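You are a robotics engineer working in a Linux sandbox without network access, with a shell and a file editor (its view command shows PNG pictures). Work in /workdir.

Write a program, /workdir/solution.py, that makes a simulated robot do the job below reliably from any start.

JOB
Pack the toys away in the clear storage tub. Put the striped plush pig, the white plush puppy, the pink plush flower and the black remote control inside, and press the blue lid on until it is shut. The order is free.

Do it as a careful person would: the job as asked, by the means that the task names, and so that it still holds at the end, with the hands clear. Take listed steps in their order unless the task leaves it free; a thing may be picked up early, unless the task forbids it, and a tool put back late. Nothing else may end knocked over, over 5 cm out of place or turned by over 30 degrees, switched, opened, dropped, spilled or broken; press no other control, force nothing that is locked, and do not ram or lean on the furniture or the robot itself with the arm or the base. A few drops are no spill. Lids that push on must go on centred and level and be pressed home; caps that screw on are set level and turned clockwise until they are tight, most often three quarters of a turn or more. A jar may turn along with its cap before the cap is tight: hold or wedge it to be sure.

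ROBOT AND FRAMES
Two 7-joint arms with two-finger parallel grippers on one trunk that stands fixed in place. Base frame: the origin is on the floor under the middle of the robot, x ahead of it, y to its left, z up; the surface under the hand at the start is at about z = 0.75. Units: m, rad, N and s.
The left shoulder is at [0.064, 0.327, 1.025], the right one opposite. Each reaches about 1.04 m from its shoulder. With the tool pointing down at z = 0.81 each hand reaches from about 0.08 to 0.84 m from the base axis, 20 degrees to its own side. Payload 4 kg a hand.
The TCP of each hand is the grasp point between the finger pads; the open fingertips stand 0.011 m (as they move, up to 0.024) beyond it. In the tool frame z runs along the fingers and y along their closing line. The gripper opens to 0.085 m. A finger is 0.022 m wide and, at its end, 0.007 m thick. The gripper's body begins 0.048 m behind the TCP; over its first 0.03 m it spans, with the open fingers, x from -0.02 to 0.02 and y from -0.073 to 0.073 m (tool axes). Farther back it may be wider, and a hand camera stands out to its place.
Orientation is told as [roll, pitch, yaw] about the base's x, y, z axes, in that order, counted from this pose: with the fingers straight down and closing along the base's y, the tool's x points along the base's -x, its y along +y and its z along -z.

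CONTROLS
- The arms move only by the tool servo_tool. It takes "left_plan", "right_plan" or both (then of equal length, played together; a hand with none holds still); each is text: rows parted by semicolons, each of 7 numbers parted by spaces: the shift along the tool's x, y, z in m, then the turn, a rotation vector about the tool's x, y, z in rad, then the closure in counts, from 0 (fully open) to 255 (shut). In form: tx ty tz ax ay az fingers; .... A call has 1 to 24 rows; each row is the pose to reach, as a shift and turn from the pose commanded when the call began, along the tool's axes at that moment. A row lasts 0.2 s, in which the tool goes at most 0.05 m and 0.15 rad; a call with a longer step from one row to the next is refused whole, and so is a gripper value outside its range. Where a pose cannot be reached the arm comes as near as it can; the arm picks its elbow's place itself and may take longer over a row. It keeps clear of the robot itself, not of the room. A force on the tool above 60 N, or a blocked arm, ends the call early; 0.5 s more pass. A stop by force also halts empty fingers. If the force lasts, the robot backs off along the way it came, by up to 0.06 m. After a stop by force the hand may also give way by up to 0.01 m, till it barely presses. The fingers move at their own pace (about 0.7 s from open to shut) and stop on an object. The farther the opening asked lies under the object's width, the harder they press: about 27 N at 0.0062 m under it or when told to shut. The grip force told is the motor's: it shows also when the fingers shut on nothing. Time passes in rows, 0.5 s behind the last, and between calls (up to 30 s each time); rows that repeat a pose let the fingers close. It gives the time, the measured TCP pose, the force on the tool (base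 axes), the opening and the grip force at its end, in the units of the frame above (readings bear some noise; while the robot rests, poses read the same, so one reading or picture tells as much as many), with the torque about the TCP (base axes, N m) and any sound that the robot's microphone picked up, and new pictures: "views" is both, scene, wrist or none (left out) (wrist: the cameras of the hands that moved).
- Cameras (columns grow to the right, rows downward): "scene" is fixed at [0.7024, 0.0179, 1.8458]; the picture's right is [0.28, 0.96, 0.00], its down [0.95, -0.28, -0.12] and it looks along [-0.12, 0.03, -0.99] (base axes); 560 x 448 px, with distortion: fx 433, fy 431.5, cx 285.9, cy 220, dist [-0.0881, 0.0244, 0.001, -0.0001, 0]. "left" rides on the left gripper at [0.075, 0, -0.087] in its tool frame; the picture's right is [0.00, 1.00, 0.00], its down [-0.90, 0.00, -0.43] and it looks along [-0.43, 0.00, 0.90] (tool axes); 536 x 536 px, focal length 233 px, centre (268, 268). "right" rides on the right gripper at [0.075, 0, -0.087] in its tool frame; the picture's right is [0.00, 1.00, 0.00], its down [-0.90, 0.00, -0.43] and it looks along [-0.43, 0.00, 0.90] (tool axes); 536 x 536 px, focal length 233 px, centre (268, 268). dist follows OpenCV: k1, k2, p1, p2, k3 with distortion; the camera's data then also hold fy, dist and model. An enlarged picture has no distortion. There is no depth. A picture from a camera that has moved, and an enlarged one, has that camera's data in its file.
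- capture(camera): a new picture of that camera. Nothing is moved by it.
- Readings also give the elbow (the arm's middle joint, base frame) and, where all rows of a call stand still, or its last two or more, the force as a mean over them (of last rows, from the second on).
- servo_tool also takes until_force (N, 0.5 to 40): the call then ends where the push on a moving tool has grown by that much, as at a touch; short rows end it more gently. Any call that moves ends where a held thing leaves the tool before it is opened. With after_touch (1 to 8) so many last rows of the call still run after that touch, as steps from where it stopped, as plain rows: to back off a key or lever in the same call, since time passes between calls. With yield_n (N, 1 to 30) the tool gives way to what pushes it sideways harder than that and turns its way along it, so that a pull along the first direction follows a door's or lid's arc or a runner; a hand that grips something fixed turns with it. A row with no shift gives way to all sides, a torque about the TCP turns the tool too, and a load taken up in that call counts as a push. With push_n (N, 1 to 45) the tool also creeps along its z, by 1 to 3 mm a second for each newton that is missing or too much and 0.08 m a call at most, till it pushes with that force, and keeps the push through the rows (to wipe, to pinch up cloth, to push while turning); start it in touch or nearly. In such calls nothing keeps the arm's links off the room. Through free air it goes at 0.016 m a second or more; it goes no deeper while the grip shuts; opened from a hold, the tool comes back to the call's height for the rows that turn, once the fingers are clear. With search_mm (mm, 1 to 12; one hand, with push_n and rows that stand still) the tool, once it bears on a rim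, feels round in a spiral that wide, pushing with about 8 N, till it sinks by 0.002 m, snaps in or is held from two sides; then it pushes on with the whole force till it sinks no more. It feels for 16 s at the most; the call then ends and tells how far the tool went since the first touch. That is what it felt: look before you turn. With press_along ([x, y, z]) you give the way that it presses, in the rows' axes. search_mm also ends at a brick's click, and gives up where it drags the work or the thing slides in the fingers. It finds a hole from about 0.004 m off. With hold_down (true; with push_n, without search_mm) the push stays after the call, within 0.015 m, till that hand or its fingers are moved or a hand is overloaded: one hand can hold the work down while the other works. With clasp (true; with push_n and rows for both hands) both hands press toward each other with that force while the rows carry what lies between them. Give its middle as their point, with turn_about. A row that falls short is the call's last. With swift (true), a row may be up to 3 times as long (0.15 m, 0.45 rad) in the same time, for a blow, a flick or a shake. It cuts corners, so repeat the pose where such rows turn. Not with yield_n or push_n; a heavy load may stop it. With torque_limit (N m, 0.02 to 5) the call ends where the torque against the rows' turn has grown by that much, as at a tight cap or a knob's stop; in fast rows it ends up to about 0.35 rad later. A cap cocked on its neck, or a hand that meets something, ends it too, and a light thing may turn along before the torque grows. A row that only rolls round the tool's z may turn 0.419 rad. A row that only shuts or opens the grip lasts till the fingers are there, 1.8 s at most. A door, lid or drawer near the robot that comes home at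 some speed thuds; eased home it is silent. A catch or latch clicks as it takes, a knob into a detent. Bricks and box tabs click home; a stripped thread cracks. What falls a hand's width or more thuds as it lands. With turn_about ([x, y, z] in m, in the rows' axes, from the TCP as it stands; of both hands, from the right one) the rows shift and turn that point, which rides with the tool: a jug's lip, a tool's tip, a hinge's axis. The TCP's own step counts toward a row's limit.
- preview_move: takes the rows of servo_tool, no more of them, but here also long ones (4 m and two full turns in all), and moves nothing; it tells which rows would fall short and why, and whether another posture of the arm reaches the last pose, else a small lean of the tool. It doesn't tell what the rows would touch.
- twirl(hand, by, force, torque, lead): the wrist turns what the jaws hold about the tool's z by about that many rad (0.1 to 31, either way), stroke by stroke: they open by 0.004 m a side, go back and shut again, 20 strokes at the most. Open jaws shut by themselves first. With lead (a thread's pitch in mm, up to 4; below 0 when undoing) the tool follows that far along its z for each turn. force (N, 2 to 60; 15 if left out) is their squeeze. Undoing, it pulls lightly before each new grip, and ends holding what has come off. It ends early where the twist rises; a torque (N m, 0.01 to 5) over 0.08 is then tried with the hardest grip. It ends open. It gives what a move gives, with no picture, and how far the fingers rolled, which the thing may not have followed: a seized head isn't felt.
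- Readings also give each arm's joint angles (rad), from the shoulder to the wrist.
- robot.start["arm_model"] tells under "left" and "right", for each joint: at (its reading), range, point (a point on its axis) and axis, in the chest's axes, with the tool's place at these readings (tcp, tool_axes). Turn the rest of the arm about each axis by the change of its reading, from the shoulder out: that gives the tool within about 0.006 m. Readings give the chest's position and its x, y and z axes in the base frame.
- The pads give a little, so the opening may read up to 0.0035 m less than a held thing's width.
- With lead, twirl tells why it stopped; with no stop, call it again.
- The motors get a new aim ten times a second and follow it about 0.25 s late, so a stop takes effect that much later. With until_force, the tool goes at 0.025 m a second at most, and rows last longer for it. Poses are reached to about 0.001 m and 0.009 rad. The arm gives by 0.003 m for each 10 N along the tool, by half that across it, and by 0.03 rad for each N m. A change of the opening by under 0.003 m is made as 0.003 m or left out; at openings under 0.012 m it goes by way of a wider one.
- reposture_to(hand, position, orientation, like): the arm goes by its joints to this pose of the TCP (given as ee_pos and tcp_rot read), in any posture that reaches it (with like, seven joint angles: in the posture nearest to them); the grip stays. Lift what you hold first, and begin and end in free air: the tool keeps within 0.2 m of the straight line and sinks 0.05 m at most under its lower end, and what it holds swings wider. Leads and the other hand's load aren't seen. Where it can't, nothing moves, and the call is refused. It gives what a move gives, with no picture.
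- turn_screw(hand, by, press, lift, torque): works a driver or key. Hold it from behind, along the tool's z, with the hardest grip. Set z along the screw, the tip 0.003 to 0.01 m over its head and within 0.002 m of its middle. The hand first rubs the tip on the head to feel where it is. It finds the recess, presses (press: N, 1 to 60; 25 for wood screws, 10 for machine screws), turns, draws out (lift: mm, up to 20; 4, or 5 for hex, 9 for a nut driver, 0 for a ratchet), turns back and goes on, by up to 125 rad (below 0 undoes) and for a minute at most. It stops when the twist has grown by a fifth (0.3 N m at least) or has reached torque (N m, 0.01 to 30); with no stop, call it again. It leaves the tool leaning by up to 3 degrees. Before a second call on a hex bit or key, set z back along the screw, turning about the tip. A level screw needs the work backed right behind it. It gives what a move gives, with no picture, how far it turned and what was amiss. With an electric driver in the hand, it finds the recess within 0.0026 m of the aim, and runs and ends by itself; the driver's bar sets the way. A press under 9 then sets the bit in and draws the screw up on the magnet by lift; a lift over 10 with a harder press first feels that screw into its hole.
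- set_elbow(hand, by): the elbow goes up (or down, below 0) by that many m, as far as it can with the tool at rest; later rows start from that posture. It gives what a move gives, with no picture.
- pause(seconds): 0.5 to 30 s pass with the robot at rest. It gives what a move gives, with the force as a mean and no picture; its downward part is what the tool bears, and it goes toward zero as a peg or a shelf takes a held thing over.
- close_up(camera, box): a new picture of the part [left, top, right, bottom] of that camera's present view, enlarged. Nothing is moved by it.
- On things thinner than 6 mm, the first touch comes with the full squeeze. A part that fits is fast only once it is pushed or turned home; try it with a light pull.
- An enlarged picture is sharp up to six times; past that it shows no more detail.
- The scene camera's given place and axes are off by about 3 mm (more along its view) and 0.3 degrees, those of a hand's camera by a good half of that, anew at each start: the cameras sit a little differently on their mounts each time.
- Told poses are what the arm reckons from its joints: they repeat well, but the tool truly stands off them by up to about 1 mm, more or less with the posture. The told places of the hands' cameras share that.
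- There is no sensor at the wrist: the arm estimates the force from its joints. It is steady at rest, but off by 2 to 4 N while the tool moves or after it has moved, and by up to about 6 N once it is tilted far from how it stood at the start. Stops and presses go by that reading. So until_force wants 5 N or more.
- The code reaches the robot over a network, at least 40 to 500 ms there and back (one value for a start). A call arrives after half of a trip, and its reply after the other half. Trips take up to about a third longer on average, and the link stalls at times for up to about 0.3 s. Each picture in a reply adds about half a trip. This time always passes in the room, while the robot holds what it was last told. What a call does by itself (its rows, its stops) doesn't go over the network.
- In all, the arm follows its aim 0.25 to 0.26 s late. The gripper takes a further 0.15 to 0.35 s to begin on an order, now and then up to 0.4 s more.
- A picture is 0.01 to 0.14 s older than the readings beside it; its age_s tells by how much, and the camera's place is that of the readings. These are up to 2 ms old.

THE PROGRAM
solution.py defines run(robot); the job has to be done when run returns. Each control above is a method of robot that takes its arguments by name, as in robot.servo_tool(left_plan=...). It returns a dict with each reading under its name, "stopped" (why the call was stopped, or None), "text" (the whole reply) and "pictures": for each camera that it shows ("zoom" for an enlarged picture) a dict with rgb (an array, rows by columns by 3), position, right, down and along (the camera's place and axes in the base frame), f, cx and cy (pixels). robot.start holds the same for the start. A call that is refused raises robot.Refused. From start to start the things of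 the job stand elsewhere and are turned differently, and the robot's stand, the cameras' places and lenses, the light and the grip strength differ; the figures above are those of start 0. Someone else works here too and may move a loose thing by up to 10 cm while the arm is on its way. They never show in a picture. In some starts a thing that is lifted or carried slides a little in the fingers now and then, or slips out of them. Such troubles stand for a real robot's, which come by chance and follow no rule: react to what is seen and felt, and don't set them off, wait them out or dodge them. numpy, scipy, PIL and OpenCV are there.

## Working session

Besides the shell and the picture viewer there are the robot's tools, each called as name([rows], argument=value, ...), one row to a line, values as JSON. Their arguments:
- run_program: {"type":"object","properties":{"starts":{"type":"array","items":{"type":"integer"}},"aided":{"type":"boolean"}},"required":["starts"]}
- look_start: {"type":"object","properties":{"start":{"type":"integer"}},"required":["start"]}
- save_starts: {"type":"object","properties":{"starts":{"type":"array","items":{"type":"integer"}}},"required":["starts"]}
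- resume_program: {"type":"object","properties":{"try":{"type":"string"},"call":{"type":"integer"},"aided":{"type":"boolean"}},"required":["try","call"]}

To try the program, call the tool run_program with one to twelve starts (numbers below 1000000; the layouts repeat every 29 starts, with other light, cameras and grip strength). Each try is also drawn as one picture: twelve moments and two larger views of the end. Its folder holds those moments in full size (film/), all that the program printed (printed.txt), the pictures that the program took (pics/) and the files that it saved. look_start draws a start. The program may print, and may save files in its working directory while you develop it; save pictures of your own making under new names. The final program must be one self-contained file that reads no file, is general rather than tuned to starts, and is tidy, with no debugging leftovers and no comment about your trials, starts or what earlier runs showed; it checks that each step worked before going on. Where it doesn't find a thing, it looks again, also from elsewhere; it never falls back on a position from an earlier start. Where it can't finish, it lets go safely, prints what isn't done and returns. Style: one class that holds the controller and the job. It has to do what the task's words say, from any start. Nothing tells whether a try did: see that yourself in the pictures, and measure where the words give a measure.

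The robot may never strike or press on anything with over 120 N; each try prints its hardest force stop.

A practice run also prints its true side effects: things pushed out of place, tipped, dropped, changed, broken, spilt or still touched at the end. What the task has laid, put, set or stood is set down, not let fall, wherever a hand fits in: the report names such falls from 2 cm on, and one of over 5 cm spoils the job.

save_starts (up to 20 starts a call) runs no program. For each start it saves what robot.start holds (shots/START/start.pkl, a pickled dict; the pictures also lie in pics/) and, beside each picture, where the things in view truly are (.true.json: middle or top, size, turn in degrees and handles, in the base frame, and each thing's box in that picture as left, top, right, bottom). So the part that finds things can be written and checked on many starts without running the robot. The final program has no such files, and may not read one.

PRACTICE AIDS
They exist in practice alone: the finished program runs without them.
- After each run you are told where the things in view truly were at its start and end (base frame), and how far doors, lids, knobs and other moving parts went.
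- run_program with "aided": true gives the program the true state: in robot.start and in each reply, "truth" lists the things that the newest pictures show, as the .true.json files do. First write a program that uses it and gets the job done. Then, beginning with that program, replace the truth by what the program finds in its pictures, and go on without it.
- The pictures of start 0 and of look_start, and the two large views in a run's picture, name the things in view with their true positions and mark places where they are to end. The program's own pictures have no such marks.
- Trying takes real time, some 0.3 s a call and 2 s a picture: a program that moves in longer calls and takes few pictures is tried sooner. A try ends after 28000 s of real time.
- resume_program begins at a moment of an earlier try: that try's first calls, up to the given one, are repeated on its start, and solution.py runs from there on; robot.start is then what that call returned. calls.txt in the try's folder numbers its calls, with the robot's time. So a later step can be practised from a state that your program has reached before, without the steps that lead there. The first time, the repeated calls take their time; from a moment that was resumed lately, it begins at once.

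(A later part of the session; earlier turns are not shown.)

```bash
cd /workdir && sed -n 330,660p dev/main.py
```

```text
        free = ~picture.get('gripper', np.zeros(picture['rgb'].shape[:2], bool))
        sight = cv2.remap(np.uint8(free), u, v, cv2.INTER_NEAREST)
        return np.log(np.float32(rgb) + 12), cv2.erode(sight, np.ones((5, 5))) > 0

    @staticmethod
    def slopes(view, mix, cell):
        """Directions of the sharp edges in a mix of log colours, all of about unit strength."""
        sigma = 0.003 / cell
        mixed = cv2.GaussianBlur(view @ np.float32(mix), (0, 0), sigma)
        slope = np.dstack([cv2.Sobel(mixed, -1, *order, scale=sigma / 8) for order in ((0, 1), (1, 0))])
        soft = 2 * cv2.GaussianBlur(slope, (0, 0), 4 * sigma)
        return slope / np.sqrt((slope ** 2 + soft ** 2).sum(2, keepdims=True) + 0.08 ** 2)

    def template(self, name, yaw, cell):
        """A thing drawn on wood: the edges of its two halves, its cells, their hues, the cells round it."""
        if (name, yaw, cell) not in self.templates:
            _, _, mix, patches = LOOKS[name]
            middle = int((max(np.hypot(*patch[1:3]) + 1.2 * max(patch[3:5]) for patch in patches) + 0.02) / cell)
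            drawing = np.full((2 * middle + 1, 2 * middle + 1, 4), (*WOOD, 0), np.uint8)
            around = np.linspace(0, 2 * np.pi, 96, endpoint=False)
            for colour, x, y, length, width, power, turn in patches:
                line = self.radius(1, power, around) * (length * np.cos(around) + 1j * width * np.sin(around))
                line = (line * np.exp(1j * turn) + x + 1j * y) * np.exp(1j * yaw) / cell
                corners = np.int32(np.round(16 * (np.column_stack([line.imag, line.real]) + middle)))
                cv2.fillPoly(drawing, [corners], (*colour, 255), cv2.LINE_AA, 4)
            view = np.log(np.float32(drawing[..., :3]) + 12)
            edges = self.slopes(view, mix, cell)
            edges *= (edges ** 2).sum(2, keepdims=True)
            cells = np.indices(view.shape[:2]) - middle
            left = (cells[1] * np.cos(yaw) > cells[0] * np.sin(yaw))[..., None]
            halves = [half[::-1, ::-1] / norm(half, axis=2).sum() for half in (edges * left, edges * ~left)]
            inside = cv2.erode(drawing[..., 3], np.ones((3, 3))) > 200
            away = cv2.distanceTransform(np.uint8(drawing[..., 3] < 128), cv2.DIST_L2, 3) * cell
            hues = cv2.GaussianBlur(view, (0, 0), 0.002 / cell)[inside] @ CHROMA.T
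            self.templates[name, yaw, cell] = halves, cells[:, inside], hues, cells[:, abs(away - 0.011) < 0.005]
        return self.templates[name, yaw, cell]

    def candidates(self, picture, name, z, area=WORK_AREA, cell=0.003):
        """(score, place) of what looks like the thing at height z by shape and hue, best first."""
        _, symmetry, mix, _ = LOOKS[name]
        view, sight = self.plan_view(picture, z, *area, cell)
        yaws = np.radians(np.arange(0, 360 / symmetry, 10 if symmetry == 1 else 6))
        middle = len(self.template(name, 0, cell)[0][0]) // 2
        padded = [fft.next_fast_len(size + middle, True) for size in sight.shape]
        spectrum = fft.rfft2(self.slopes(view, mix, cell) * sight[..., None], padded, axes=(0, 1))
        fits = np.array([[fft.irfft2((spectrum * fft.rfft2(half, padded, axes=(0, 1))).sum(2), padded)
                          for half in self.template(name, yaw, cell)[0]] for yaw in yaws])
        fits = np.sqrt(np.maximum(fits, 0).prod(1))[:, middle:middle + len(sight), middle:middle + len(sight.T)]
        shape = fits.max(0)
        peaks = np.argwhere((shape == cv2.dilate(shape, np.ones((9, 9)))) & (shape > 0.15))
        hue = cv2.GaussianBlur(view, (0, 0), 0.002 / cell) @ CHROMA.T
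        wooden = (hue[..., 1] < -0.12) & (hue.sum(2) < -0.08) & (hue[..., 0] > -0.1) | (view.min(2) > 5.2)
        loose = {'tub': 3, 'lid': 2.5, 'plant': 2}.get(name, 1)
        redness = (hue[..., 0] - cv2.GaussianBlur(hue[..., 0], (0, 0), 0.008 / cell)) * sight
        last = np.array(sight.shape)[:, None] - 1
        found = []
        for peak in peaks[np.argsort(-shape[tuple(peaks.T)])[:60]]:
            turn = fits[:, peak[0], peak[1]].argmax()
            score, place = shape[tuple(peak)], np.r_[area[0] + peak * cell, yaws[turn]]
            if name == 'remote':
                red, along, turn = max((*self.red_button(redness, peak, yaws[k], cell), k)
                                       for k in (turn, (turn + len(yaws) // 2) % len(yaws)))
                score *= np.clip(red / 0.17, 0.4, 1)
                place = np.r_[place[:2], yaws[turn]] + (red > 0.12) * along * self.toward(yaws[turn])
                peak = np.int32(np.round((place[:2] - area[0]) / cell))
            _, inside, hues, around = self.template(name, yaws[turn], cell)
            red, blue = (hue[tuple(np.clip(inside + peak[:, None], 0, last))] - hues).T / loose
            alike = np.exp(-0.5 * (((blue - red) / 0.3) ** 2 + ((blue + red) / 0.14) ** 2))
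            front = self.toward(place[2])[:2] @ inside > 0
            likeness = np.sqrt(alike[front].mean() * alike[~front].mean())
            on_wood = min(1, 0.3 + wooden[tuple(np.clip(around + peak[:, None], 0, last))].mean())
            found.append((score * likeness * on_wood, place))
        return sorted(found, key=lambda item: -item[0])

    @staticmethod
    def red_button(redness, peak, yaw, cell):
        """How red the remote's button shows, and how far lengthwise from where the outline puts it."""
        along = np.arange(-0.018, 0.019, 0.001)
        local = along[:, None] + complex(*RED_BUTTON) + 1j * np.arange(-0.006, 0.007, 0.002)
        cells = complex(*peak) + local * np.exp(1j * yaw) / cell
        red = ndimage.map_coordinates(redness, [cells.real, cells.imag], order=1).max(1)
        return red.max(), along[red >= red.max() - 0.05].mean()

    def trace(self, picture, name, place, z):
        """Fits the outline of the rim or the lid at height z; gives (score, place)."""
        cell, low = 0.001, place[:2] - 0.17
        view, sight = self.plan_view(picture, z, low, low + 0.34, cell)
        around = np.linspace(0, 2 * np.pi, 120, endpoint=False)
        line = self.radius(*OUTLINES[name], around) * np.exp(1j * around)
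        outward = 1j * (np.roll(line, 1) - np.roll(line, -1))
        outward /= abs(outward)

        def sample(image, guess, offset):
            points = ((line + offset * outward) * np.exp(1j * guess[2]) + complex(*guess[:2] - low)) / cell
            return ndimage.map_coordinates(image, [points.real, points.imag], order=1, mode='nearest')

        for sigma in (0.003, 0.0012):
            mixed = cv2.GaussianBlur(view @ np.float32(LOOKS[name][2]), (0, 0), sigma / cell)
            seen = sample(np.float32(sight), place, 0) > 0.5

            def misfit(guess):
                contrast = sample(mixed, guess, -sigma) - sample(mixed, guess, sigma)
                return -np.tanh(contrast[seen] / 0.4).sum() / max(seen.sum(), 60)

            simplex = np.vstack([place, place + np.diag([sigma, sigma, 10 * sigma])])
            best = optimize.minimize(misfit, place, method='Nelder-Mead',
                                     options={'initial_simplex': simplex, 'xatol': 5e-5, 'fatol': 1e-4})
            place = best.x
        return -best.fun, place

    def in_tub(self, place, margin=0.0):
        x, y, yaw = self.places['tub']
        local = complex(place[0] - x, place[1] - y) * np.exp(-1j * yaw)
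        return abs(local) < self.radius(*OUTLINES['tub'], np.angle(local)) + margin

    def spot(self, picture, name, near=None, z=None, strict=False):
        """Likely places of a thing in a picture, best first; toys in the tub don't count."""
        z = z or LOOKS[name][0]
        reach = 0.3 if name in OUTLINES else 0.22
        area = () if near is None else ((near[:2] - reach, near[:2] + reach), 0.002)
        found = self.candidates(picture, name, z, *area)
        if name == 'remote' and name in self.slipped:
            found += [(score / 2, place) for score, place in self.candidates(picture, 'fallen remote', z, *area)]
        if name in OUTLINES:
            found = [self.trace(picture, name, place, z) for _, place in found[:3]]
        else:
            found = [item for item in found if self.possible(name, item[1])]
        return [place for score, place in sorted(found, key=lambda item: -item[0]) if score > SURE[name] * (
            1 if strict or near is not None and norm(place[:2] - near[:2]) > 0.02 else 0.5)]

    def possible(self, name, place):
        """No other thing stands at the place; for a toy that has been moved, the table has changed there."""
        for other, known in self.places.items():
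            if other == 'tub':
                if self.in_tub(place, 0.03 if name in self.packed - self.slipped else -0.02):
                    return False
            elif other != name and norm(place[:2] - known[:2]) < 0.045:
                return False
        return name not in self.packed | self.slipped or self.change(place) > 0.08

    def change(self, place):
        """How much the scene camera's view of a place differs from its first."""
        first, now = (self.plan_view(picture, TABLE + 0.02, place[:2] - 0.02, place[:2] + 0.02, 0.004)[0]
                      for picture in (self.first_scene, self.scene))
        return abs(now - first).mean()

    def watch(self, name, near, z):
        """Where the scene camera sees the rim or the lid near a place, as the hands reckon; or None."""
        found = self.spot(self.enlarged(self.point(near, z), 0.19), name, near, z)
        return found[0] + self.bias if found else None

    def survey(self):
        """Looks over the table with both arms out of the way."""
        for hand in ('right', 'left'):
            self.park(hand)
        self.scene = self.picture('scene')
        self.first_scene = self.first_scene or self.scene
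        self.places = {name: self.places[name] for name in OUTLINES if name in self.places}
        for name in ('tub', 'lid', 'plant', 'puppy', 'flower', 'pig', 'remote'):
            for place in self.spot(self.scene, name)[:1]:
                self.places[name] = place

    def guesses(self, name):
        """Places to try for a thing: where it was last, then from the scene camera, then from above."""
        if name in self.places:
            yield self.places[name]
        self.survey()
        yield from self.spot(self.scene, name)[:3]
        if name in self.packed:
            return
        for hand, x, y in (('left', 0.45, 0.3), ('right', 0.45, -0.25), ('left', 0.55, 0.0)):
            self.rise(hand)
            self.swing(hand, np.array([x, y, 1.12]), self.downward(self.bearing(hand, (x, y)), 0.45))
            found = self.spot(self.picture(hand), name)[:2]
            self.park(hand)
            yield from found

    def find(self, hand, name):
        """Brings a hand to just short of the tub or the lid and measures it from there."""
        for place in self.guesses(name):
            for _ in range(3):
                self.overlook(hand, place)
                found = self.spot(self.picture(hand), name, place)
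                if not found:
                    break
                expected, place = place, found[0]
                self.places[name] = place
                if norm(place[:2] - expected[:2]) < 0.03:
                    return place
        raise RuntimeError(f'the {name} was not found')

    def overlook(self, hand, place):
        """Takes a hand to where its camera looks down on a place."""
        bearing = self.bearing(hand, place)
        for lean in (0.45, 0.3, 0.15, 0):
            tcp, axes = self.point(place, 0.99) - 0.35 * lean * self.toward(bearing), self.downward(bearing, lean)
            if norm(tcp - WRIST_LENGTH * axes[:, 2] - self.arms[hand]['points'][1]) > 0.31:
                break
        self.rise(hand)
        self.swing(hand, tcp, axes)

    def refresh(self, picture, name):
        """Updates the place of a thing if the picture shows it well."""
        if name in self.places and norm(self.places[name][:2] - picture['position'][:2]) < 0.25:
            found = self.spot(picture, name, self.places[name])
            if found:
                self.places[name] = found[0]

    # Toys

    def plan_grasp(self, name, place):
        """The most natural pose that takes a toy with the hand clear of its neighbours."""
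        along, lead, count, opening, usual = GRASPS[name]
        options = []
        for k, skew, lean, roll in product(range(count), (0, -0.2, 0.2), np.arange(-0.25, 0.9, 0.1),
                                           (0, -0.15, 0.15, -0.3, 0.3, -0.5, 0.5)):
            heading = place[2] + 2 * np.pi * k / count + skew
            axes = self.downward(heading, lean, roll)
            tcp = (self.point(place, TABLE + 0.003 + self.tip_drop(axes, opening))
                   + along * self.toward(place[2]) + lead * self.toward(heading))
            if self.within_reach('left', tcp, axes):
                twist = abs(self.wrap(heading - self.bearing('left', tcp)))
                options.append((abs(lean - usual) + 2.5 * abs(roll) + 2 * abs(skew) + 0.3 * twist, tcp, axes))
        best, least = None, np.inf
        for cost, tcp, axes in sorted(options, key=lambda option: option[0]):
            if cost > least:
                break
            gap = min(self.clearance(tcp - back * axes[:, 2], axes, opening, {name}) for back in (0, 0.04))
            cost += 80 * max(0, 0.008 - gap)
            if cost < least and self.posture('left', tcp, axes) is not None:
                best, least = (tcp, axes), cost
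        return best

    def hover(self, tcp, axes):
        self.rise('left')
        self.swing('left', tcp + 0.17 * UP - 0.14 * self.point(axes[:, 2], 0), axes)

    def approach(self, name):
        """Hovers over a toy until the hand's camera sees it as expected; gives the grasp, or None."""
        self.grip('left', 0.085)
        for place in self.guesses(name):
            grasp = self.plan_grasp(name, place)
            for _ in range(4):
                if grasp is None:
                    break
                self.hover(*grasp)
                picture = self.picture('left')
                found = self.spot(picture, name, place, strict=name not in self.slipped)
                if not found:
                    break
                self.places[name] = found[0]
                for other in ('tub', 'plant'):
                    self.refresh(picture, other)
                grasp = self.plan_grasp(name, found[0])
                if grasp and norm(found[0][:2] - place[:2]) < 0.025:
                    if np.trace(grasp[1] @ self.pose('left')[1].T) < 2.7:
                        self.hover(*grasp)
                    return grasp
                place = found[0]
        self.places.pop(name, None)
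        return None

    def pick(self, name, tcp, axes, wary):
        """Takes a toy and lifts it; gives the height and lean it was taken at, or None."""
        opening, place = GRASPS[name][3], self.places[name]
        self.opening['left'] = opening
        self.move('left', tcp - 0.055 * axes[:, 2], axes)
        seen = self.spot(self.picture('left'), name, place)
        if wary and not any(norm(other[:2] - place[:2]) < 0.012 for other in seen[:2]):
            self.places[name] = seen[0] if seen else place
            return None
        self.move('left', tcp, axes, step=0.005, until_force=12)
        if self.pose('left')[0][2] > tcp[2] + 0.008:
            return None
        # The fingertips swing down as they close, so the hand goes up by as much.
        rows, now = [], opening
        for closer in (0.072, 0.055, 0.0):
            if closer < opening:
                lift = UP * (self.tip_drop(axes, closer or 0.025) - self.tip_drop(axes, opening))
                rows += [(lift, np.zeros(3), now), (lift, np.zeros(3), closer)]
                now = closer
        self.servo('left', rows)
        height = self.pose('left')[0][2]
        if not self.holds('left', FIRM_GRIP):
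            self.shift('left', 0.004 * UP)
            self.grip('left', opening)
            return None
        if name == 'remote':
            self.ease_grip()
        self.rise('left', 0.99)
        return height, axes

    def ease_grip(self):
        """Holds a hard, tapered thing just tightly enough: jaws that drive on would shoot it away if it slid."""
        self.grip('left', self.width('left') - EASY_GRIP)
        if self.state['left_finger_force'] < 10:
            self.grip('left', 0)

    def plan_slot(self, name, height, taken, forward):
        """The pose that lays a toy, held as it was taken, into its place in the tub."""
        along, across, bed, roll, _ = SLOTS[name]
        tub = self.places['tub']
        heading = self.bearing('left', tub) + self.wrap(tub[2] - self.bearing('left', tub), np.pi / 2)
        along *= {'pig': self.stick_side, 'puppy': forward}.get(name, 1)
        tcp = self.point(tub, height + bed) + along * self.toward(heading) + across * self.toward(heading + np.pi / 2)
        lean = np.clip(np.arcsin(taken[2, 0]), 0, 0.4) + (0.1 if name == 'puppy' else 0)
        while lean < 0.7 and not self.within_reach('left', tcp, self.downward(heading, lean, roll)):
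            lean += 0.05
        return tcp, self.downward(heading, lean, roll)

    def stow(self, name, height, taken):
        """Lays the held toy into the tub; tells whether it was still in the hand by then."""
        forward = np.sign(taken[:, 0] @ self.toward(self.places[name][2]))
        if name == 'remote':
            self.stick_side = forward
        for last in (False, False, True):
            if not self.holds('left'):
                return False
            tub = self.find('left', 'tub')
            tcp, axes = self.plan_slot(name, height, taken, forward)
            for goal in (self.point(tcp - 0.03 * axes[:, 2], 0.96), self.point(tcp, 0.9)):
                if self.holds('left'):
                    self.move('left', goal, axes)
            score, seen = self.trace(self.picture('left'), 'tub', tub, RIM)
            if self.holds('left') and (last or score > 0.15 and norm(seen[:2] - tub[:2]) < 0.015):
                self.move('left', tcp, axes, step=0.005, until_force=8)
                if self.pose('left')[0][2] < tcp[2] + 0.025:
                    break
        if not self.holds('left'):
            return False
        self.release(SLOTS[name][4])
```

```bash
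cd /workdir && sed -n 660,950p dev/main.py
```

```text
        self.release(SLOTS[name][4])
        return True

    def release(self, opening):
        """Lets a toy go and draws back; one that comes along between the fingers is laid down again."""
        back = -0.07 * self.pose('left')[1][:, 2]
        for _ in range(4):
            self.grip('left', opening)
            self.shift('left', back, step=0.015)
            self.grip('left', 0)
            if not self.holds('left'):
                return self.rise('left')
            self.shift('left', -back, step=0.005, until_force=8)
            opening = min(opening + 0.012, 0.085)
        raise RuntimeError('a toy clings to the fingers')

    def pack(self, name):
        """Brings a toy into the tub. One that slips out over it counts as packed unless seen outside."""
        before = None
        for _ in range(14):
            grasp = self.approach(name)
            if grasp is None:
                break
            self.packed.discard(name)
            wary = before is None or norm(self.places[name][:2] - before[:2]) > 0.008
            before = self.places[name]
            held = self.pick(name, *grasp, wary)
            if held:
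                laid = self.stow(name, *held)
                del self.places[name]
                if self.in_tub(self.pose('left')[0], 0.06):
                    self.packed.add(name)
                if laid:
                    break
                self.slipped.add(name)
        self.slipped.discard(name)

    def pack_toys(self):
        self.survey()
        for name in GRASPS:
            self.pack(name)
        self.survey()
        for name in GRASPS:
            if name in self.places:
                self.pack(name)
        if len(self.packed) < len(GRASPS):
            raise RuntimeError('a toy could not be found or taken')

    # Lid

    def find_edges(self):
        """The x of the table's near edge and the y of its right edge."""
        self.swing('right', np.array([0.33, -0.3, 1.1]), self.downward(0, 0.2))
        cell, low = 0.002, np.array([0.1, -0.65])
        view, sight = self.plan_view(self.picture('right'), TABLE, low, (0.65, -0.15), cell)
        wood = cv2.GaussianBlur(view[..., 0] - view[..., 2], (0, 0), 1)
        along, across = np.where(sight, np.gradient(wood), 0)
        right = np.median(across, axis=0).argmax()
        near = np.percentile(along[:, right:], 60, axis=1).argmax()
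        self.edges = low + cell * np.array([near, right])

    def lid_pose(self, heading, short=0.0, z=LID_SEATED - LID_THICKNESS / 2):
        """The level hand whose shut fingertips just touch the edge of the lid, `short` of its seat."""
        tub = self.places['tub']
        back = self.radius(*OUTLINES['lid'], heading - tub[2]) + self.tip_length(0) + short
        return self.point(tub, z) - back * self.toward(heading), self.level(heading)

    def plan_lid(self):
        """The heading with which the right hand best lays the lid on the tub."""
        tub = self.places['tub']
        bearing = self.bearing('right', tub)
        options = []
        for heading in bearing + np.radians(np.arange(-35, 60, 2.5)):
            tcp, axes = self.lid_pose(heading)
            if all(self.within_reach('right', tcp - back * axes[:, 2], axes) for back in (0, 0.08)):
                gap = min(self.clearance(tcp - back * axes[:, 2], axes, 0.03, {'tub'}) for back in (0, 0.04))
                cost = abs(self.wrap(heading - tub[2], np.pi / 2)) + 0.7 * abs(heading - bearing - 0.3)
                options.append((cost + 100 * max(0, 0.02 - gap), heading))
        if not options:
            raise RuntimeError('the tub is out of reach')
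        return min(options)[1]

    def over_tips(self, point, axes):
        """The TCP that has the open fingertips at a point."""
        return point + self.tip_drop(axes, 0.085) * UP - self.tip_length(0.085) * self.point(axes[:, 2], 0)

    def push_down(self, hand, force):
        """The options that make a call push straight down with this force."""
        return {'push_n': force, 'press_along': list(-self.pose(hand)[1][2])}

    def touch_lid(self, hand, z, aside, least_lean):
        """Sets both fingertips on the lid's top, expected at height z; tells whether they met it."""
        place = self.places['lid']
        for lean in np.arange(least_lean, 0.9, 0.05):
            axes = self.downward(self.bearing(hand, place) + aside, lean)
            tcp = self.over_tips(self.point(place, z), axes)
            if self.within_reach(hand, tcp + 0.04 * UP, axes):
                break
        self.opening[hand] = 0.085
        self.move(hand, tcp + 0.04 * UP, axes)
        self.move(hand, tcp + 0.015 * UP, axes, step=0.005, until_force=10)
        return not self.shift(hand, -0.027 * UP, step=0.003, until_force=6)

    def bear(self, hand, force):
        self.servo(hand, [(np.zeros(3), np.zeros(3), 0.085)] * 5, **self.push_down(hand, force))

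    def drag_lid(self, way, turn):
        """Slides and turns the lid on the table under both fingertips."""
        if self.touch_lid('right', TABLE + LID_THICKNESS, -turn / 2, -0.15):
            self.bear('right', 12)
            self.shift('right', way, turn * UP, step=0.018, **self.push_down('right', 12))
            self.places['lid'] = self.places['lid'] + [*way[:2], turn]
        self.shift('right', 0.04 * UP)

    def push_lid(self, distance):
        """Pushes the lid along y by its edge: under a finger's weight its skirt catches on the table's trim."""
        place, ahead = self.places['lid'], np.sign(distance) * np.array([0, 1.0, 0])
        angles = np.array([-0.38, 0.38]) - ahead[1] * np.pi / 2
        one, other = (self.radius(*OUTLINES['lid'], angle - place[2]) * self.toward(angle) for angle in angles)
        outward = np.arctan2(one[0] - other[0], other[1] - one[1])
        axes = self.downward(outward, 0.2)
        tcp = self.over_tips(self.point(place, TABLE + 0.0035) + (one + other) / 2 + 0.01 * self.toward(outward), axes)
        self.opening['right'] = 0.085
        self.move('right', tcp - 0.015 * ahead + 0.035 * UP, axes)
        if self.move('right', tcp - 0.015 * ahead, axes, step=0.005, until_force=10):
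            self.move('right', tcp + abs(distance) * ahead, axes, step=0.01)
            self.places['lid'] = place + distance * np.array([0, 1, 0])
        self.shift('right', 0.04 * UP - 0.01 * ahead, step=0.02)

    def first_leg(self, place, way):
        """The whole way for the lid if that clears the plant, else the start of the better way round it."""
        def room(leg):
            parts = np.linspace(0.2, 1, 9)[:, None]
            path = place[:2] + np.vstack([parts * leg, leg + parts * (way - leg)])[:, :2]
            return min(0.2, norm(path - self.places['plant'][:2], axis=1).min())

        return max((way, way * [0, 1, 0], way * [1, 0, 0]), key=room) if 'plant' in self.places else way

    def bring_lid_to_edge(self, skew):
        """Slides the lid until it stands out over the table's right edge; gives the heading to take it with."""
        for _ in range(8):
            place = self.find('right', 'lid')
            turn = self.wrap(LID_HEADING - skew - place[2], np.pi / 2)
            way = self.point(self.edges + [0.21, 0.16] - place[:2], 0)
            if abs(way[0]) < 0.04 and way[1] > -0.1 and abs(turn) < 0.17:
                reach = self.radius(*OUTLINES['lid'], skew) - LID_BITE
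                rest = self.edges[1] + reach * np.sin(LID_HEADING - turn) - 0.025 - place[1]
                if abs(rest) < 0.008:
                    return LID_HEADING - turn
                self.push_lid(rest)
            elif way[1] > 0.033:
                self.push_lid(way[1])
            else:
                self.drag_lid(self.first_leg(place, way), turn)
        raise RuntimeError('the lid could not be slid to the edge')

    def take_lid(self, heading):
        """Takes the lid by its faces at the table's edge; tells whether it is held."""
        place = self.places['lid']
        ahead, axes = self.toward(heading), self.level(heading)
        back = self.radius(*OUTLINES['lid'], heading - place[2]) + self.tip_length(LID_THICKNESS) - LID_BITE
        tcp = self.point(place, TABLE + LID_THICKNESS / 2) - back * ahead
        self.opening['right'] = 0.04
        self.swing('right', tcp - 0.045 * ahead + 0.19 * UP, axes, LEVEL_POSTURE)
        self.move('right', tcp - 0.045 * ahead, axes)
        seen = self.watch('lid', place, LOOKS['lid'][0])
        if seen is not None and norm(seen[:2] - place[:2]) > 0.02:
            self.places['lid'] = seen
            return False
        self.move('right', tcp, axes, step=0.005, until_force=10)
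        self.grip('right', 0)
        if self.holds('right', FIRM_GRIP):
            self.shift('right', 0.03 * UP, step=0.015)
        if self.holds('right', FIRM_GRIP):
            return True
        self.grip('right', 0.04)
        self.shift('right', -0.05 * ahead, step=0.02)
        return False

    def lay_lid(self, heading):
        """Carries the lid to the tub and lays it on the rim, a little short so the lower finger fits."""
        tcp, axes = self.lid_pose(heading, LID_SHORT - LID_BITE)
        start, halfway = self.pose('right'), self.level((heading + LID_HEADING) / 2)
        wrist = self.point(self.arms['right']['points'][1] + 0.4 * self.toward(0), 0.93)
        way = [(start[0] + [0.05, 0.07, 0.11], start[1]), (wrist + WRIST_LENGTH * halfway[:, 2], halfway),
               (self.point(tcp, 0.96), axes)]
        for goal in way:
            arrived = self.move('right', *goal)
            if not self.holds('right', FIRM_GRIP):
                return False
        if not arrived:
            for goal in (way[1], way[0], start):
                self.move('right', *goal)
            raise RuntimeError('the arm could not bring the lid to the tub')
        want = self.places['tub'] - LID_SHORT * axes[:, 2]
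        for lift in (0.04, 0.014, 0.014):
            self.move('right', tcp + lift * UP, axes, step=0.015)
            if not self.holds('right', FIRM_GRIP):
                return False
            lid = self.watch('lid', want, tcp[2] + lift - LID_DROOP)
            if lid is not None:
                spin = Rotation.from_rotvec(self.wrap(want[2] - lid[2], np.pi / 2) * UP)
                tcp = self.point(want, tcp[2]) + spin.apply(tcp - self.point(lid, tcp[2]))
                axes = spin.as_matrix() @ axes
        self.move('right', tcp, axes, step=0.005)
        self.grip('right', 0.03)
        self.move('right', tcp - (LID_BITE + 0.015) * axes[:, 2], axes, step=0.01)
        return True

    def slide_lid(self):
        """Pushes the laid lid by its edge until it lies right over the rim."""
        tub, ahead = self.places['tub'], self.pose('right')[1][:, 2]
        heading = np.arctan2(ahead[1], ahead[0])
        self.grip('right', 0)
        self.move('right', *self.lid_pose(heading, 0.008), step=0.004, until_force=10)
        lid = self.watch('lid', tub, RIM + 0.003)
        rest = 0.008 if lid is None else np.clip(self.point(tub - lid, 0) @ ahead, 0, 0.016)
        self.shift('right', rest * ahead, step=0.003, until_force=10)
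        self.shift('right', -0.03 * ahead, step=0.015)

    def work_in(self, way, turn, widest):
        """Turns, slides and circles the lid under a light touch, till it sinks away into its seat."""
        self.shift('left', -0.002 * UP)
        self.shift('left', way, turn * UP, step=0.003)
        if not self.snapped:
            spiral = [widest * np.sin(k * np.pi / 24) * self.toward(k * np.pi / 3) for k in range(1, 25)]
            self.servo('left', [(shift, np.zeros(3), 0.085) for shift in spiral])

    def press_lid(self):
        """Presses the lid until it has snapped home; False if it isn't on the tub."""
        self.park('right')
        for widest in (0.006, 0.009, 0.012, 0.009, 0.006):
            self.park('left')
            tub, lid = self.places['tub'], self.watch('lid', self.places['tub'], RIM + 0.002)
            if lid is None or not self.in_tub(lid, -0.03):
                return False
            self.places['lid'] = lid
            turn = self.wrap(tub[2] - lid[2], np.pi / 2)
            self.overlook('left', lid)
            if self.touch_lid('left', LID_SEATED, -turn / 2, 0.1):
                if not self.snapped:
                    self.work_in(self.point(tub - lid, 0), turn, widest)
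                for force in (15, 22, 28):
                    self.bear('left', force)
            self.shift('left', 0.06 * UP)
            if self.snapped:
                return True
        raise RuntimeError('the lid did not snap home')

    def close_tub(self):
        tub = self.find('left', 'tub')
        self.park('left')
        rim = self.watch('tub', tub, RIM)
        self.bias = np.zeros(3) if rim is None else self.point(tub - rim, 0)
        self.find_edges()
        for _ in range(5):
            if self.take_lid(self.bring_lid_to_edge(self.plan_lid() - self.places['tub'][2])):
                rim = self.watch('tub', self.places['tub'], RIM)
                self.places['tub'] = self.places['tub'] if rim is None else rim
                if self.lay_lid(self.plan_lid()):
                    self.slide_lid()
                if self.press_lid():
                    return
        raise RuntimeError('the lid could not be laid on the tub')

    # The job

    def let_go(self):
        """Sets down whatever a hand still holds and takes both hands away."""
        for hand in PARKED:
            if self.holds(hand):
                self.shift(hand, (TABLE - self.pose(hand)[0][2]) * UP, step=0.005, until_force=8)
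                self.grip(hand, 0.06)
                self.shift(hand, -0.05 * self.pose(hand)[1][:, 2])
            self.park(hand)

    def run(self):
        try:
            self.pack_toys()
            self.close_tub()
        except (RuntimeError, self.robot.Refused) as trouble:
            print('Stopped:', trouble)
        self.let_go()
        undone = [f'the {name} is not in the tub' for name in GRASPS if name not in self.packed]
        undone += [] if self.snapped else ['the lid is not shut']
        print('Not done: ' + ', '.join(undone) if undone else 'The toys are in the tub and the lid is shut.')


def run(robot):
    Packer(robot).run()
```

```bash
cd /workdir && cp dev/main.py solution.py && cp dev/main.py dev/main_v6.py && python3 -c "import ast;ast.parse(open('solution.py').read());print('ok')" && grep -nE "truth|open\(|pickle|start [0-9]" solution.py
```

```text
ok
```

run_program(starts=[71,72,73,74,75,76,77,87,88,89,90,91])

```text
start 71: the program ran to its end; ended at 305 s after 139 calls; force stops 0; side effects: none; picture: runs/068_start71/film.png
truly, at the start (base frame, m): remote control middle [0.269, 0.042, 0.761], turned 82.0 degrees; storage tub top [0.643, 0.338, 0.753], turned 113.0 degrees; striped plush pig middle [0.45, -0.104, 0.776]; storage tub middle [0.643, 0.338, 0.802], turned 113.0 degrees; plush puppy middle [0.79, 0.081, 0.768]; plush flower middle [0.642, -0.049, 0.768]; light button middle [0.282, 0.004, 0.764], slid to -0.0 (shut 0.0, open 0.003); drive stick middle [0.271, 0.086, 0.787], turned to -0.0 degrees (shut 0.0, open 25.0); artificial plant middle [0.633, 0.084, 0.781], turned -129.0 degrees
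truly, at the end (base frame, m): remote control middle [0.663, 0.292, 0.764], turned -161.0 degrees; storage tub top [0.644, 0.338, 0.753], turned 113.0 degrees; striped plush pig middle [0.688, 0.327, 0.8]; storage tub middle [0.644, 0.338, 0.802], turned 113.0 degrees; plush puppy middle [0.65, 0.362, 0.811]; plush flower middle [0.631, 0.359, 0.77]
truly, parts that move: light button slides from 0 (shut) to 3 (open) mm: -0 at the start, -0 to -0 on the way, -0 at the end; drive stick turns from 0 (shut) to 25 (open) degrees: -0 at the start, -0.2 to -0 on the way, -0 at the end; front wheels turns from 0 (shut) to 360 (open) degrees: 6 at the start, 6 to 6 on the way, 6 at the end; rear wheels turns from 0 (shut) to 360 (open) degrees: 0 at the start, 0 to 0 on the way, 0 at the end; clear pencil case lid turns from 0 (shut) to 115 (open) degrees: -0 at the start, -0 to -0 on the way, -0 at the end; blue pencil case lid turns from 0 (shut) to 115 (open) degrees: -0 at the start, -0 to -0 on the way, -0 at the end; pink box lid turns from 0 (shut) to 115 (open) degrees: -0 at the start, -0 to -0 on the way, -0 at the end
The toys are in the tub and the lid is shut.

start 72: the program ran to its end; ended at 286 s after 145 calls; force stops 0; side effects: none; picture: runs/068_start72/film.png
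truly, at the start (base frame, m): remote control middle [0.414, 0.236, 0.761], turned 113.0 degrees; storage tub top [0.681, 0.457, 0.753], turned -4.0 degrees; striped plush pig middle [0.5, -0.104, 0.776]; storage tub middle [0.681, 0.457, 0.802], turned -4.0 degrees; plush puppy middle [0.84, 0.081, 0.768]; plush flower middle [0.692, -0.049, 0.768]; drive stick middle [0.393, 0.275, 0.787], turned to -0.0 degrees (shut 0.0, open 25.0); artificial plant middle [0.683, 0.084, 0.781], turned -129.0 degrees
truly, at the end (base frame, m): remote control middle [0.684, 0.409, 0.764], turned 175.0 degrees; striped plush pig middle [0.731, 0.436, 0.796]; storage tub middle [0.682, 0.458, 0.802], turned -4.0 degrees; plush puppy middle [0.713, 0.478, 0.813]; plush flower middle [0.686, 0.485, 0.77]
truly, parts that move: drive stick turns from 0 (shut) to 25 (open) degrees: -0 at the start, -0.2 to 0.1 on the way, -0 at the end; light button slides from 0 (shut) to 3 (open) mm: -0 at the start, -0 to -0 on the way, -0 at the end; front wheels turns from 0 (shut) to 360 (open) degrees: 6 at the start, 6 to 6 on the way, 6 at the end; rear wheels turns from 0 (shut) to 360 (open) degrees: 0 at the start, 0 to 0 on the way, 0 at the end; test button slides from 0 (shut) to 3 (open) mm: -0 at the start, -0 to -0 on the way, -0 at the end; clear pencil case lid turns from 0 (shut) to 115 (open) degrees: -0 at the start, -0 to -0 on the way, -0 at the end; blue pencil case lid turns from 0 (shut) to 115 (open) degrees: -0 at the start, -0 to -0 on the way, -0 at the end; green box lid turns from 0 (shut) to 115 (open) degrees: -0 at the start, -0 to -0 on the way, -0 at the end
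The toys are in the tub and the lid is shut.

start 73: the program ran to its end; ended at 222 s after 100 calls; force stops 0; side effects: none; picture: runs/068_start73/film.png
truly, at the start (base frame, m): remote control middle [0.208, -0.013, 0.761], turned 72.0 degrees; storage tub top [0.528, 0.325, 0.753], turned -16.0 degrees; striped plush pig middle [0.4, -0.154, 0.776]; storage tub middle [0.528, 0.325, 0.802], turned -16.0 degrees; plush puppy middle [0.74, 0.031, 0.768]; plush flower middle [0.592, -0.099, 0.768]; artificial plant middle [0.583, 0.034, 0.781], turned -129.0 degrees; light button middle [0.214, -0.053, 0.764], slid to -0.0 (shut 0.0, open 0.003); drive stick middle [0.218, 0.03, 0.787], turned to -0.0 degrees (shut 0.0, open 25.0)
truly, at the end (base frame, m): remote control middle [0.208, -0.013, 0.761], turned 72.0 degrees; striped plush pig middle [0.493, 0.286, 0.779]; storage tub middle [0.528, 0.325, 0.802], turned -16.0 degrees; plush puppy middle [0.549, 0.331, 0.801]; plush flower middle [0.537, 0.347, 0.77]
truly, parts that move: light button slides from 0 (shut) to 3 (open) mm: -0 at the start, -0 to -0 on the way, -0 at the end; drive stick turns from 0 (shut) to 25 (open) degrees: -0 at the start, -0 to -0 on the way, -0 at the end; rear wheels turns from 0 (shut) to 360 (open) degrees: 0 at the start, 0 to 0 on the way, 0 at the end; front wheels turns from 0 (shut) to 360 (open) degrees: 6 at the start, 6 to 6 on the way, 6 at the end; green box lid turns from 0 (shut) to 115 (open) degrees: -0 at the start, -0 to -0 on the way, -0 at the end; clear pencil case lid turns from 0 (shut) to 115 (open) degrees: -0 at the start, -0 to -0 on the way, -0 at the end; blue pencil case lid turns from 0 (shut) to 115 (open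) degrees: -0 at the start, -0 to -0 on the way, -0 at the end; test button slides from 0 (shut) to 3 (open) mm: -0 at the start, -0 to -0 on the way, -0 at the end
Stopped: a toy could not be found or taken
Not done: the remote is not in the tub, the lid is not shut

start 74: the program ran to its end; ended at 308 s after 139 calls; force stops 0; side effects: none; picture: runs/068_start74/film.png
truly, at the start (base frame, m): remote control middle [0.505, 0.324, 0.761], turned 5.0 degrees; storage tub top [0.702, 0.309, 0.753], turned -172.0 degrees; striped plush pig middle [0.45, -0.154, 0.776]; storage tub middle [0.702, 0.309, 0.802], turned -172.0 degrees; plush puppy middle [0.79, 0.031, 0.768]; plush flower middle [0.642, -0.099, 0.768]; light button middle [0.471, 0.303, 0.764], slid to -0.0 (shut 0.0, open 0.003); drive stick middle [0.549, 0.331, 0.787], turned to -0.0 degrees (shut 0.0, open 25.0)
truly, at the end (base frame, m): remote control middle [0.708, 0.259, 0.764], turned 5.0 degrees; striped plush pig middle [0.682, 0.255, 0.802]; storage tub middle [0.703, 0.309, 0.802], turned -171.0 degrees; plush puppy middle [0.719, 0.32, 0.801]; plush flower middle [0.699, 0.33, 0.77]
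truly, parts that move: light button slides from 0 (shut) to 3 (open) mm: -0 at the start, -0 to -0 on the way, -0 at the end; drive stick turns from 0 (shut) to 25 (open) degrees: -0 at the start, -0 to 0.1 on the way, 0 at the end; front wheels turns from 0 (shut) to 360 (open) degrees: 6 at the start, 6 to 6 on the way, 6 at the end; rear wheels turns from 0 (shut) to 360 (open) degrees: 0 at the start, 0 to 0 on the way, 0 at the end; clear pencil case lid turns from 0 (shut) to 115 (open) degrees: -0 at the start, -0 to -0 on the way, -0 at the end; blue pencil case lid turns from 0 (shut) to 115 (open) degrees: -0 at the start, -0 to -0 on the way, -0 at the end; car power switch slides from 0 (shut) to 6 (open) mm: 0 at the start, 0 to 0 on the way, 0 at the end; pink box lid turns from 0 (shut) to 115 (open) degrees: -0 at the start, -0 to -0 on the way, -0 at the end
The toys are in the tub and the lid is shut.

start 75: the program ran to its end; ended at 280 s after 139 calls; force stops 0; side effects: none; picture: runs/068_start75/film.png
truly, at the start (base frame, m): remote control middle [0.322, -0.014, 0.761], turned 114.0 degrees; storage tub top [0.685, 0.509, 0.753], turned 148.0 degrees; striped plush pig middle [0.45, -0.104, 0.776]; storage tub middle [0.685, 0.509, 0.802], turned 148.0 degrees; plush puppy middle [0.79, 0.081, 0.768]; plush flower middle [0.642, -0.049, 0.768]; drive stick middle [0.3, 0.024, 0.787], turned to -0.0 degrees (shut 0.0, open 25.0); light button middle [0.354, -0.039, 0.764], slid to -0.0 (shut 0.0, open 0.003); artificial plant middle [0.633, 0.084, 0.781], turned -129.0 degrees
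truly, at the end (base frame, m): remote control middle [0.724, 0.484, 0.764], turned -125.0 degrees; striped plush pig middle [0.731, 0.52, 0.802]; storage tub middle [0.688, 0.511, 0.802], turned 148.0 degrees; plush puppy middle [0.68, 0.531, 0.81]; plush flower middle [0.658, 0.522, 0.77]
truly, parts that move: drive stick turns from 0 (shut) to 25 (open) degrees: -0 at the start, -0.1 to -0 on the way, -0 at the end; light button slides from 0 (shut) to 3 (open) mm: -0 at the start, -0 to -0 on the way, -0 at the end; front wheels turns from 0 (shut) to 360 (open) degrees: 6 at the start, 6 to 6 on the way, 6 at the end; rear wheels turns from 0 (shut) to 360 (open) degrees: 0 at the start, 0 to 0 on the way, 0 at the end; test button slides from 0 (shut) to 3 (open) mm: -0 at the start, -0 to -0 on the way, -0 at the end; tester spring slides from 0 (shut) to 3 (open) mm: -0 at the start, -0 to -0 on the way, -0 at the end; green box lid turns from 0 (shut) to 115 (open) degrees: -0 at the start, -0 to -0 on the way, -0 at the end; car power switch slides from 0 (shut) to 6 (open) mm: 0 at the start, 0 to 0 on the way, 0 at the end
The toys are in the tub and the lid is shut.

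start 76: the program ran to its end; ended at 324 s after 139 calls; force stops 0; side effects: none; picture: runs/068_start76/film.png
truly, at the start (base frame, m): remote control middle [0.263, 0.26, 0.761], turned -82.0 degrees; storage tub top [0.61, 0.406, 0.753], turned -64.0 degrees; striped plush pig middle [0.45, -0.104, 0.776]; storage tub middle [0.61, 0.406, 0.802], turned -64.0 degrees; plush puppy middle [0.79, 0.081, 0.768]; plush flower middle [0.642, -0.049, 0.768]; drive stick middle [0.274, 0.217, 0.787], turned to -0.0 degrees (shut 0.0, open 25.0); light button middle [0.239, 0.293, 0.764], slid to -0.0 (shut 0.0, open 0.003); artificial plant middle [0.633, 0.084, 0.781], turned -129.0 degrees
truly, at the end (base frame, m): remote control middle [0.631, 0.356, 0.764], turned -163.0 degrees; striped plush pig middle [0.661, 0.406, 0.791]; storage tub middle [0.61, 0.406, 0.802], turned -64.0 degrees; plush puppy middle [0.624, 0.433, 0.812]; plush flower middle [0.594, 0.429, 0.77]
truly, parts that move: drive stick turns from 0 (shut) to 25 (open) degrees: -0 at the start, -0 to -0 on the way, -0 at the end; light button slides from 0 (shut) to 3 (open) mm: -0 at the start, -0 to -0 on the way, -0 at the end; front wheels turns from 0 (shut) to 360 (open) degrees: 6 at the start, 6 to 6 on the way, 6 at the end; rear wheels turns from 0 (shut) to 360 (open) degrees: 0 at the start, 0 to 0 on the way, 0 at the end; clear pencil case lid turns from 0 (shut) to 115 (open) degrees: -0 at the start, -0 to -0 on the way, -0 at the end; blue pencil case lid turns from 0 (shut) to 115 (open) degrees: -0 at the start, -0 to -0 on the way, -0 at the end; pink box lid turns from 0 (shut) to 115 (open) degrees: -0 at the start, -0 to -0 on the way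, -0 at the end
The toys are in the tub and the lid is shut.

start 77: the program ran to its end; ended at 312 s after 139 calls; force stops 0; side effects: none; picture: runs/068_start77/film.png
truly, at the start (base frame, m): remote control middle [0.364, -0.024, 0.761], turned -148.0 degrees; storage tub top [0.563, 0.36, 0.753], turned 140.0 degrees; striped plush pig middle [0.45, -0.154, 0.776]; storage tub middle [0.563, 0.36, 0.802], turned 140.0 degrees; plush puppy middle [0.79, 0.031, 0.768]; plush flower middle [0.642, -0.099, 0.768]; drive stick middle [0.329, -0.051, 0.787], turned to -0.0 degrees (shut 0.0, open 25.0); light button middle [0.385, 0.011, 0.764], slid to -0.0 (shut 0.0, open 0.003); artificial plant middle [0.633, 0.034, 0.781], turned -129.0 degrees
truly, at the end (base frame, m): remote control middle [0.535, 0.326, 0.764], turned 138.0 degrees; striped plush pig middle [0.564, 0.315, 0.801]; storage tub middle [0.564, 0.361, 0.802], turned 140.0 degrees; plush puppy middle [0.586, 0.365, 0.808]; plush flower middle [0.579, 0.387, 0.77]
truly, parts that move: drive stick turns from 0 (shut) to 25 (open) degrees: -0 at the start, -0.1 to 0.1 on the way, -0 at the end; light button slides from 0 (shut) to 3 (open) mm: -0 at the start, -0 to -0 on the way, -0 at the end; front wheels turns from 0 (shut) to 360 (open) degrees: 6 at the start, 6 to 6 on the way, 6 at the end; rear wheels turns from 0 (shut) to 360 (open) degrees: 0 at the start, 0 to 0 on the way, 0 at the end; clear pencil case lid turns from 0 (shut) to 115 (open) degrees: -0 at the start, -0 to -0 on the way, -0 at the end; blue pencil case lid turns from 0 (shut) to 115 (open) degrees: -0 at the start, -0 to -0 on the way, -0 at the end; test button slides from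 0 (shut) to 3 (open) mm: -0 at the start, -0 to -0 on the way, -0 at the end; tester spring slides from 0 (shut) to 3 (open) mm: -0 at the start, -0 to -0 on the way, -0 at the end
The toys are in the tub and the lid is shut.

start 87: the program ran to its end; ended at 327 s after 142 calls; force stops 0; side effects: none; picture: runs/068_start87/film.png
truly, at the start (base frame, m): remote control middle [0.563, 0.327, 0.761], turned -70.0 degrees; storage tub top [0.82, 0.31, 0.753], turned -90.0 degrees; striped plush pig middle [0.5, -0.104, 0.776]; storage tub middle [0.82, 0.31, 0.802], turned -90.0 degrees; plush puppy middle [0.84, 0.081, 0.768]; plush flower middle [0.692, -0.049, 0.768]; drive stick middle [0.582, 0.287, 0.787], turned to -0.0 degrees (shut 0.0, open 25.0); light button middle [0.533, 0.355, 0.764], slid to -0.0 (shut 0.0, open 0.003); artificial plant middle [0.683, 0.084, 0.781], turned -129.0 degrees
truly, at the end (base frame, m): remote control middle [0.814, 0.263, 0.764], turned -5.0 degrees; striped plush pig middle [0.791, 0.261, 0.802]; storage tub middle [0.82, 0.31, 0.802], turned -90.0 degrees; plush puppy middle [0.836, 0.317, 0.8]; plush flower middle [0.817, 0.336, 0.77]
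truly, parts that move: drive stick turns from 0 (shut) to 25 (open) degrees: -0 at the start, -0.1 to 0.2 on the way, 0.2 at the end; light button slides from 0 (shut) to 3 (open) mm: -0 at the start, -0 to -0 on the way, -0 at the end; front wheels turns from 0 (shut) to 360 (open) degrees: 6 at the start, 6 to 6 on the way, 6 at the end; rear wheels turns from 0 (shut) to 360 (open) degrees: 0 at the start, 0 to 0 on the way, 0 at the end; clear pencil case lid turns from 0 (shut) to 115 (open) degrees: -0 at the start, -0 to -0 on the way, -0 at the end; blue pencil case lid turns from 0 (shut) to 115 (open) degrees: -0 at the start, -0 to -0 on the way, -0 at the end; pink box lid turns from 0 (shut) to 115 (open) degrees: -0 at the start, -0 to -0 on the way, -0 at the end
The toys are in the tub and the lid is shut.

start 88: the program ran to its end; ended at 296 s after 142 calls; force stops 0; side effects: none; picture: runs/068_start88/film.png
truly, at the start (base frame, m): remote control middle [0.48, 0.247, 0.761], turned 73.0 degrees; storage tub top [0.728, 0.341, 0.753], turned 175.0 degrees; striped plush pig middle [0.45, -0.104, 0.776]; storage tub middle [0.728, 0.341, 0.802], turned 175.0 degrees; plush puppy middle [0.79, 0.081, 0.768]; plush flower middle [0.642, -0.049, 0.768]; drive stick middle [0.489, 0.29, 0.787], turned to -0.0 degrees (shut 0.0, open 25.0); artificial plant middle [0.633, 0.084, 0.781], turned -129.0 degrees
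truly, at the end (base frame, m): remote control middle [0.721, 0.292, 0.764], turned -8.0 degrees; striped plush pig middle [0.701, 0.292, 0.802]; storage tub middle [0.73, 0.339, 0.802], turned 175.0 degrees; plush puppy middle [0.744, 0.35, 0.801]; plush flower middle [0.73, 0.367, 0.77]
truly, parts that move: drive stick turns from 0 (shut) to 25 (open) degrees: -0 at the start, -0.1 to 0.1 on the way, -0.1 at the end; light button slides from 0 (shut) to 3 (open) mm: -0 at the start, -0 to -0 on the way, -0 at the end; front wheels turns from 0 (shut) to 360 (open) degrees: 6 at the start, 6 to 6 on the way, 6 at the end; rear wheels turns from 0 (shut) to 360 (open) degrees: 0 at the start, 0 to 0 on the way, 0 at the end; clear pencil case lid turns from 0 (shut) to 115 (open) degrees: -0 at the start, -0 to -0 on the way, -0 at the end; blue pencil case lid turns from 0 (shut) to 115 (open) degrees: -0 at the start, -0 to -0 on the way, -0 at the end; car power switch slides from 0 (shut) to 6 (open) mm: 0 at the start, 0 to 0 on the way, 0 at the end; pink box lid turns from 0 (shut) to 115 (open) degrees: -0 at the start, -0 to -0 on the way, -0 at the end
The toys are in the tub and the lid is shut.

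start 89: the program ran to its end; ended at 318 s after 139 calls; force stops 0; side effects: none; picture: runs/068_start89/film.png
truly, at the start (base frame, m): remote control middle [0.396, 0.365, 0.761], turned -2.0 degrees; storage tub top [0.612, 0.297, 0.753], turned 93.0 degrees; striped plush pig middle [0.45, -0.104, 0.776]; storage tub middle [0.612, 0.297, 0.802], turned 93.0 degrees; plush puppy middle [0.79, 0.081, 0.768]; plush flower middle [0.642, -0.049, 0.768]; drive stick middle [0.44, 0.367, 0.787], turned to -0.0 degrees (shut 0.0, open 25.0); light button middle [0.359, 0.348, 0.764], slid to -0.0 (shut 0.0, open 0.003); artificial plant middle [0.633, 0.084, 0.781], turned -129.0 degrees
truly, at the end (base frame, m): remote control middle [0.614, 0.251, 0.764], turned -1.0 degrees; striped plush pig middle [0.592, 0.248, 0.802]; storage tub middle [0.613, 0.297, 0.802], turned 93.0 degrees; plush puppy middle [0.627, 0.312, 0.801]; plush flower middle [0.609, 0.321, 0.77]
truly, parts that move: drive stick turns from 0 (shut) to 25 (open) degrees: -0 at the start, -0 to 0.1 on the way, -0 at the end; light button slides from 0 (shut) to 3 (open) mm: -0 at the start, -0 to -0 on the way, -0 at the end; front wheels turns from 0 (shut) to 360 (open) degrees: 6 at the start, 6 to 6 on the way, 6 at the end; rear wheels turns from 0 (shut) to 360 (open) degrees: 0 at the start, 0 to 0 on the way, 0 at the end; clear pencil case lid turns from 0 (shut) to 115 (open) degrees: -0 at the start, -0 to -0 on the way, -0 at the end; blue pencil case lid turns from 0 (shut) to 115 (open) degrees: -0 at the start, -0 to -0 on the way, -0 at the end; pink box lid turns from 0 (shut) to 115 (open) degrees: -0 at the start, -0 to -0 on the way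, -0 at the end
The toys are in the tub and the lid is shut.

start 90: the program ran to its end; ended at 339 s after 139 calls; force stops 0; side effects: none; picture: runs/068_start90/film.png
truly, at the start (base frame, m): remote control middle [0.352, -0.008, 0.761], turned -169.0 degrees; storage tub top [0.677, 0.37, 0.753], turned 69.0 degrees; striped plush pig middle [0.45, -0.104, 0.776]; storage tub middle [0.677, 0.37, 0.802], turned 69.0 degrees; plush puppy middle [0.79, 0.081, 0.768]; plush flower middle [0.642, -0.049, 0.768]; drive stick middle [0.31, -0.02, 0.787], turned to -0.0 degrees (shut 0.0, open 25.0)
truly, at the end (base frame, m): remote control middle [0.661, 0.325, 0.764], turned 155.0 degrees; storage tub top [0.678, 0.37, 0.753], turned 69.0 degrees; striped plush pig middle [0.711, 0.335, 0.797]; storage tub middle [0.678, 0.37, 0.802], turned 69.0 degrees; plush puppy middle [0.702, 0.382, 0.812]; plush flower middle [0.688, 0.397, 0.77]
truly, parts that move: drive stick turns from 0 (shut) to 25 (open) degrees: -0 at the start, -0.1 to 0.1 on the way, 0 at the end; light button slides from 0 (shut) to 3 (open) mm: -0 at the start, -0 to -0 on the way, -0 at the end; front wheels turns from 0 (shut) to 360 (open) degrees: 6 at the start, 6 to 6 on the way, 6 at the end; rear wheels turns from 0 (shut) to 360 (open) degrees: 0 at the start, 0 to 0 on the way, 0 at the end; clear pencil case lid turns from 0 (shut) to 115 (open) degrees: -0 at the start, -0 to -0 on the way, -0 at the end; blue pencil case lid turns from 0 (shut) to 115 (open) degrees: -0 at the start, -0 to -0 on the way, -0 at the end; test button slides from 0 (shut) to 3 (open) mm: -0 at the start, -0 to -0 on the way, -0 at the end; pink box lid turns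 from 0 (shut) to 115 (open) degrees: -0 at the start, -0 to -0 on the way, -0 at the end
The toys are in the tub and the lid is shut.

start 91: the program ran to its end; ended at 279 s after 139 calls; force stops 0; side effects: none; picture: runs/068_start91/film.png
truly, at the start (base frame, m): remote control middle [0.353, 0.207, 0.761], turned -168.0 degrees; storage tub top [0.595, 0.482, 0.753], turned -65.0 degrees; striped plush pig middle [0.45, -0.104, 0.776]; storage tub middle [0.595, 0.482, 0.802], turned -65.0 degrees; plush puppy middle [0.79, 0.081, 0.768]; plush flower middle [0.642, -0.049, 0.768]; drive stick middle [0.311, 0.194, 0.787], turned to -0.0 degrees (shut 0.0, open 25.0); artificial plant middle [0.633, 0.084, 0.781], turned -129.0 degrees
truly, at the end (base frame, m): remote control middle [0.615, 0.44, 0.764], turned -156.0 degrees; striped plush pig middle [0.641, 0.463, 0.802]; storage tub middle [0.595, 0.482, 0.802], turned -65.0 degrees; plush puppy middle [0.605, 0.506, 0.808]; plush flower middle [0.582, 0.504, 0.77]
truly, parts that move: drive stick turns from 0 (shut) to 25 (open) degrees: -0 at the start, -0.1 to -0 on the way, 0 at the end; light button slides from 0 (shut) to 3 (open) mm: -0 at the start, -0 to -0 on the way, -0 at the end; front wheels turns from 0 (shut) to 360 (open) degrees: 6 at the start, 6 to 6 on the way, 6 at the end; rear wheels turns from 0 (shut) to 360 (open) degrees: 0 at the start, 0 to 0 on the way, 0 at the end; test button slides from 0 (shut) to 3 (open) mm: -0 at the start, -0 to -0 on the way, -0 at the end; tester spring slides from 0 (shut) to 3 (open) mm: -0 at the start, -0 to -0 on the way, -0 at the end; clear pencil case lid turns from 0 (shut) to 115 (open) degrees: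 -0 at the start, -0 to -0 on the way, -0 at the end; blue pencil case lid turns from 0 (shut) to 115 (open) degrees: -0 at the start, -0 to -0 on the way, -0 at the end
The toys are in the tub and the lid is shut.
```

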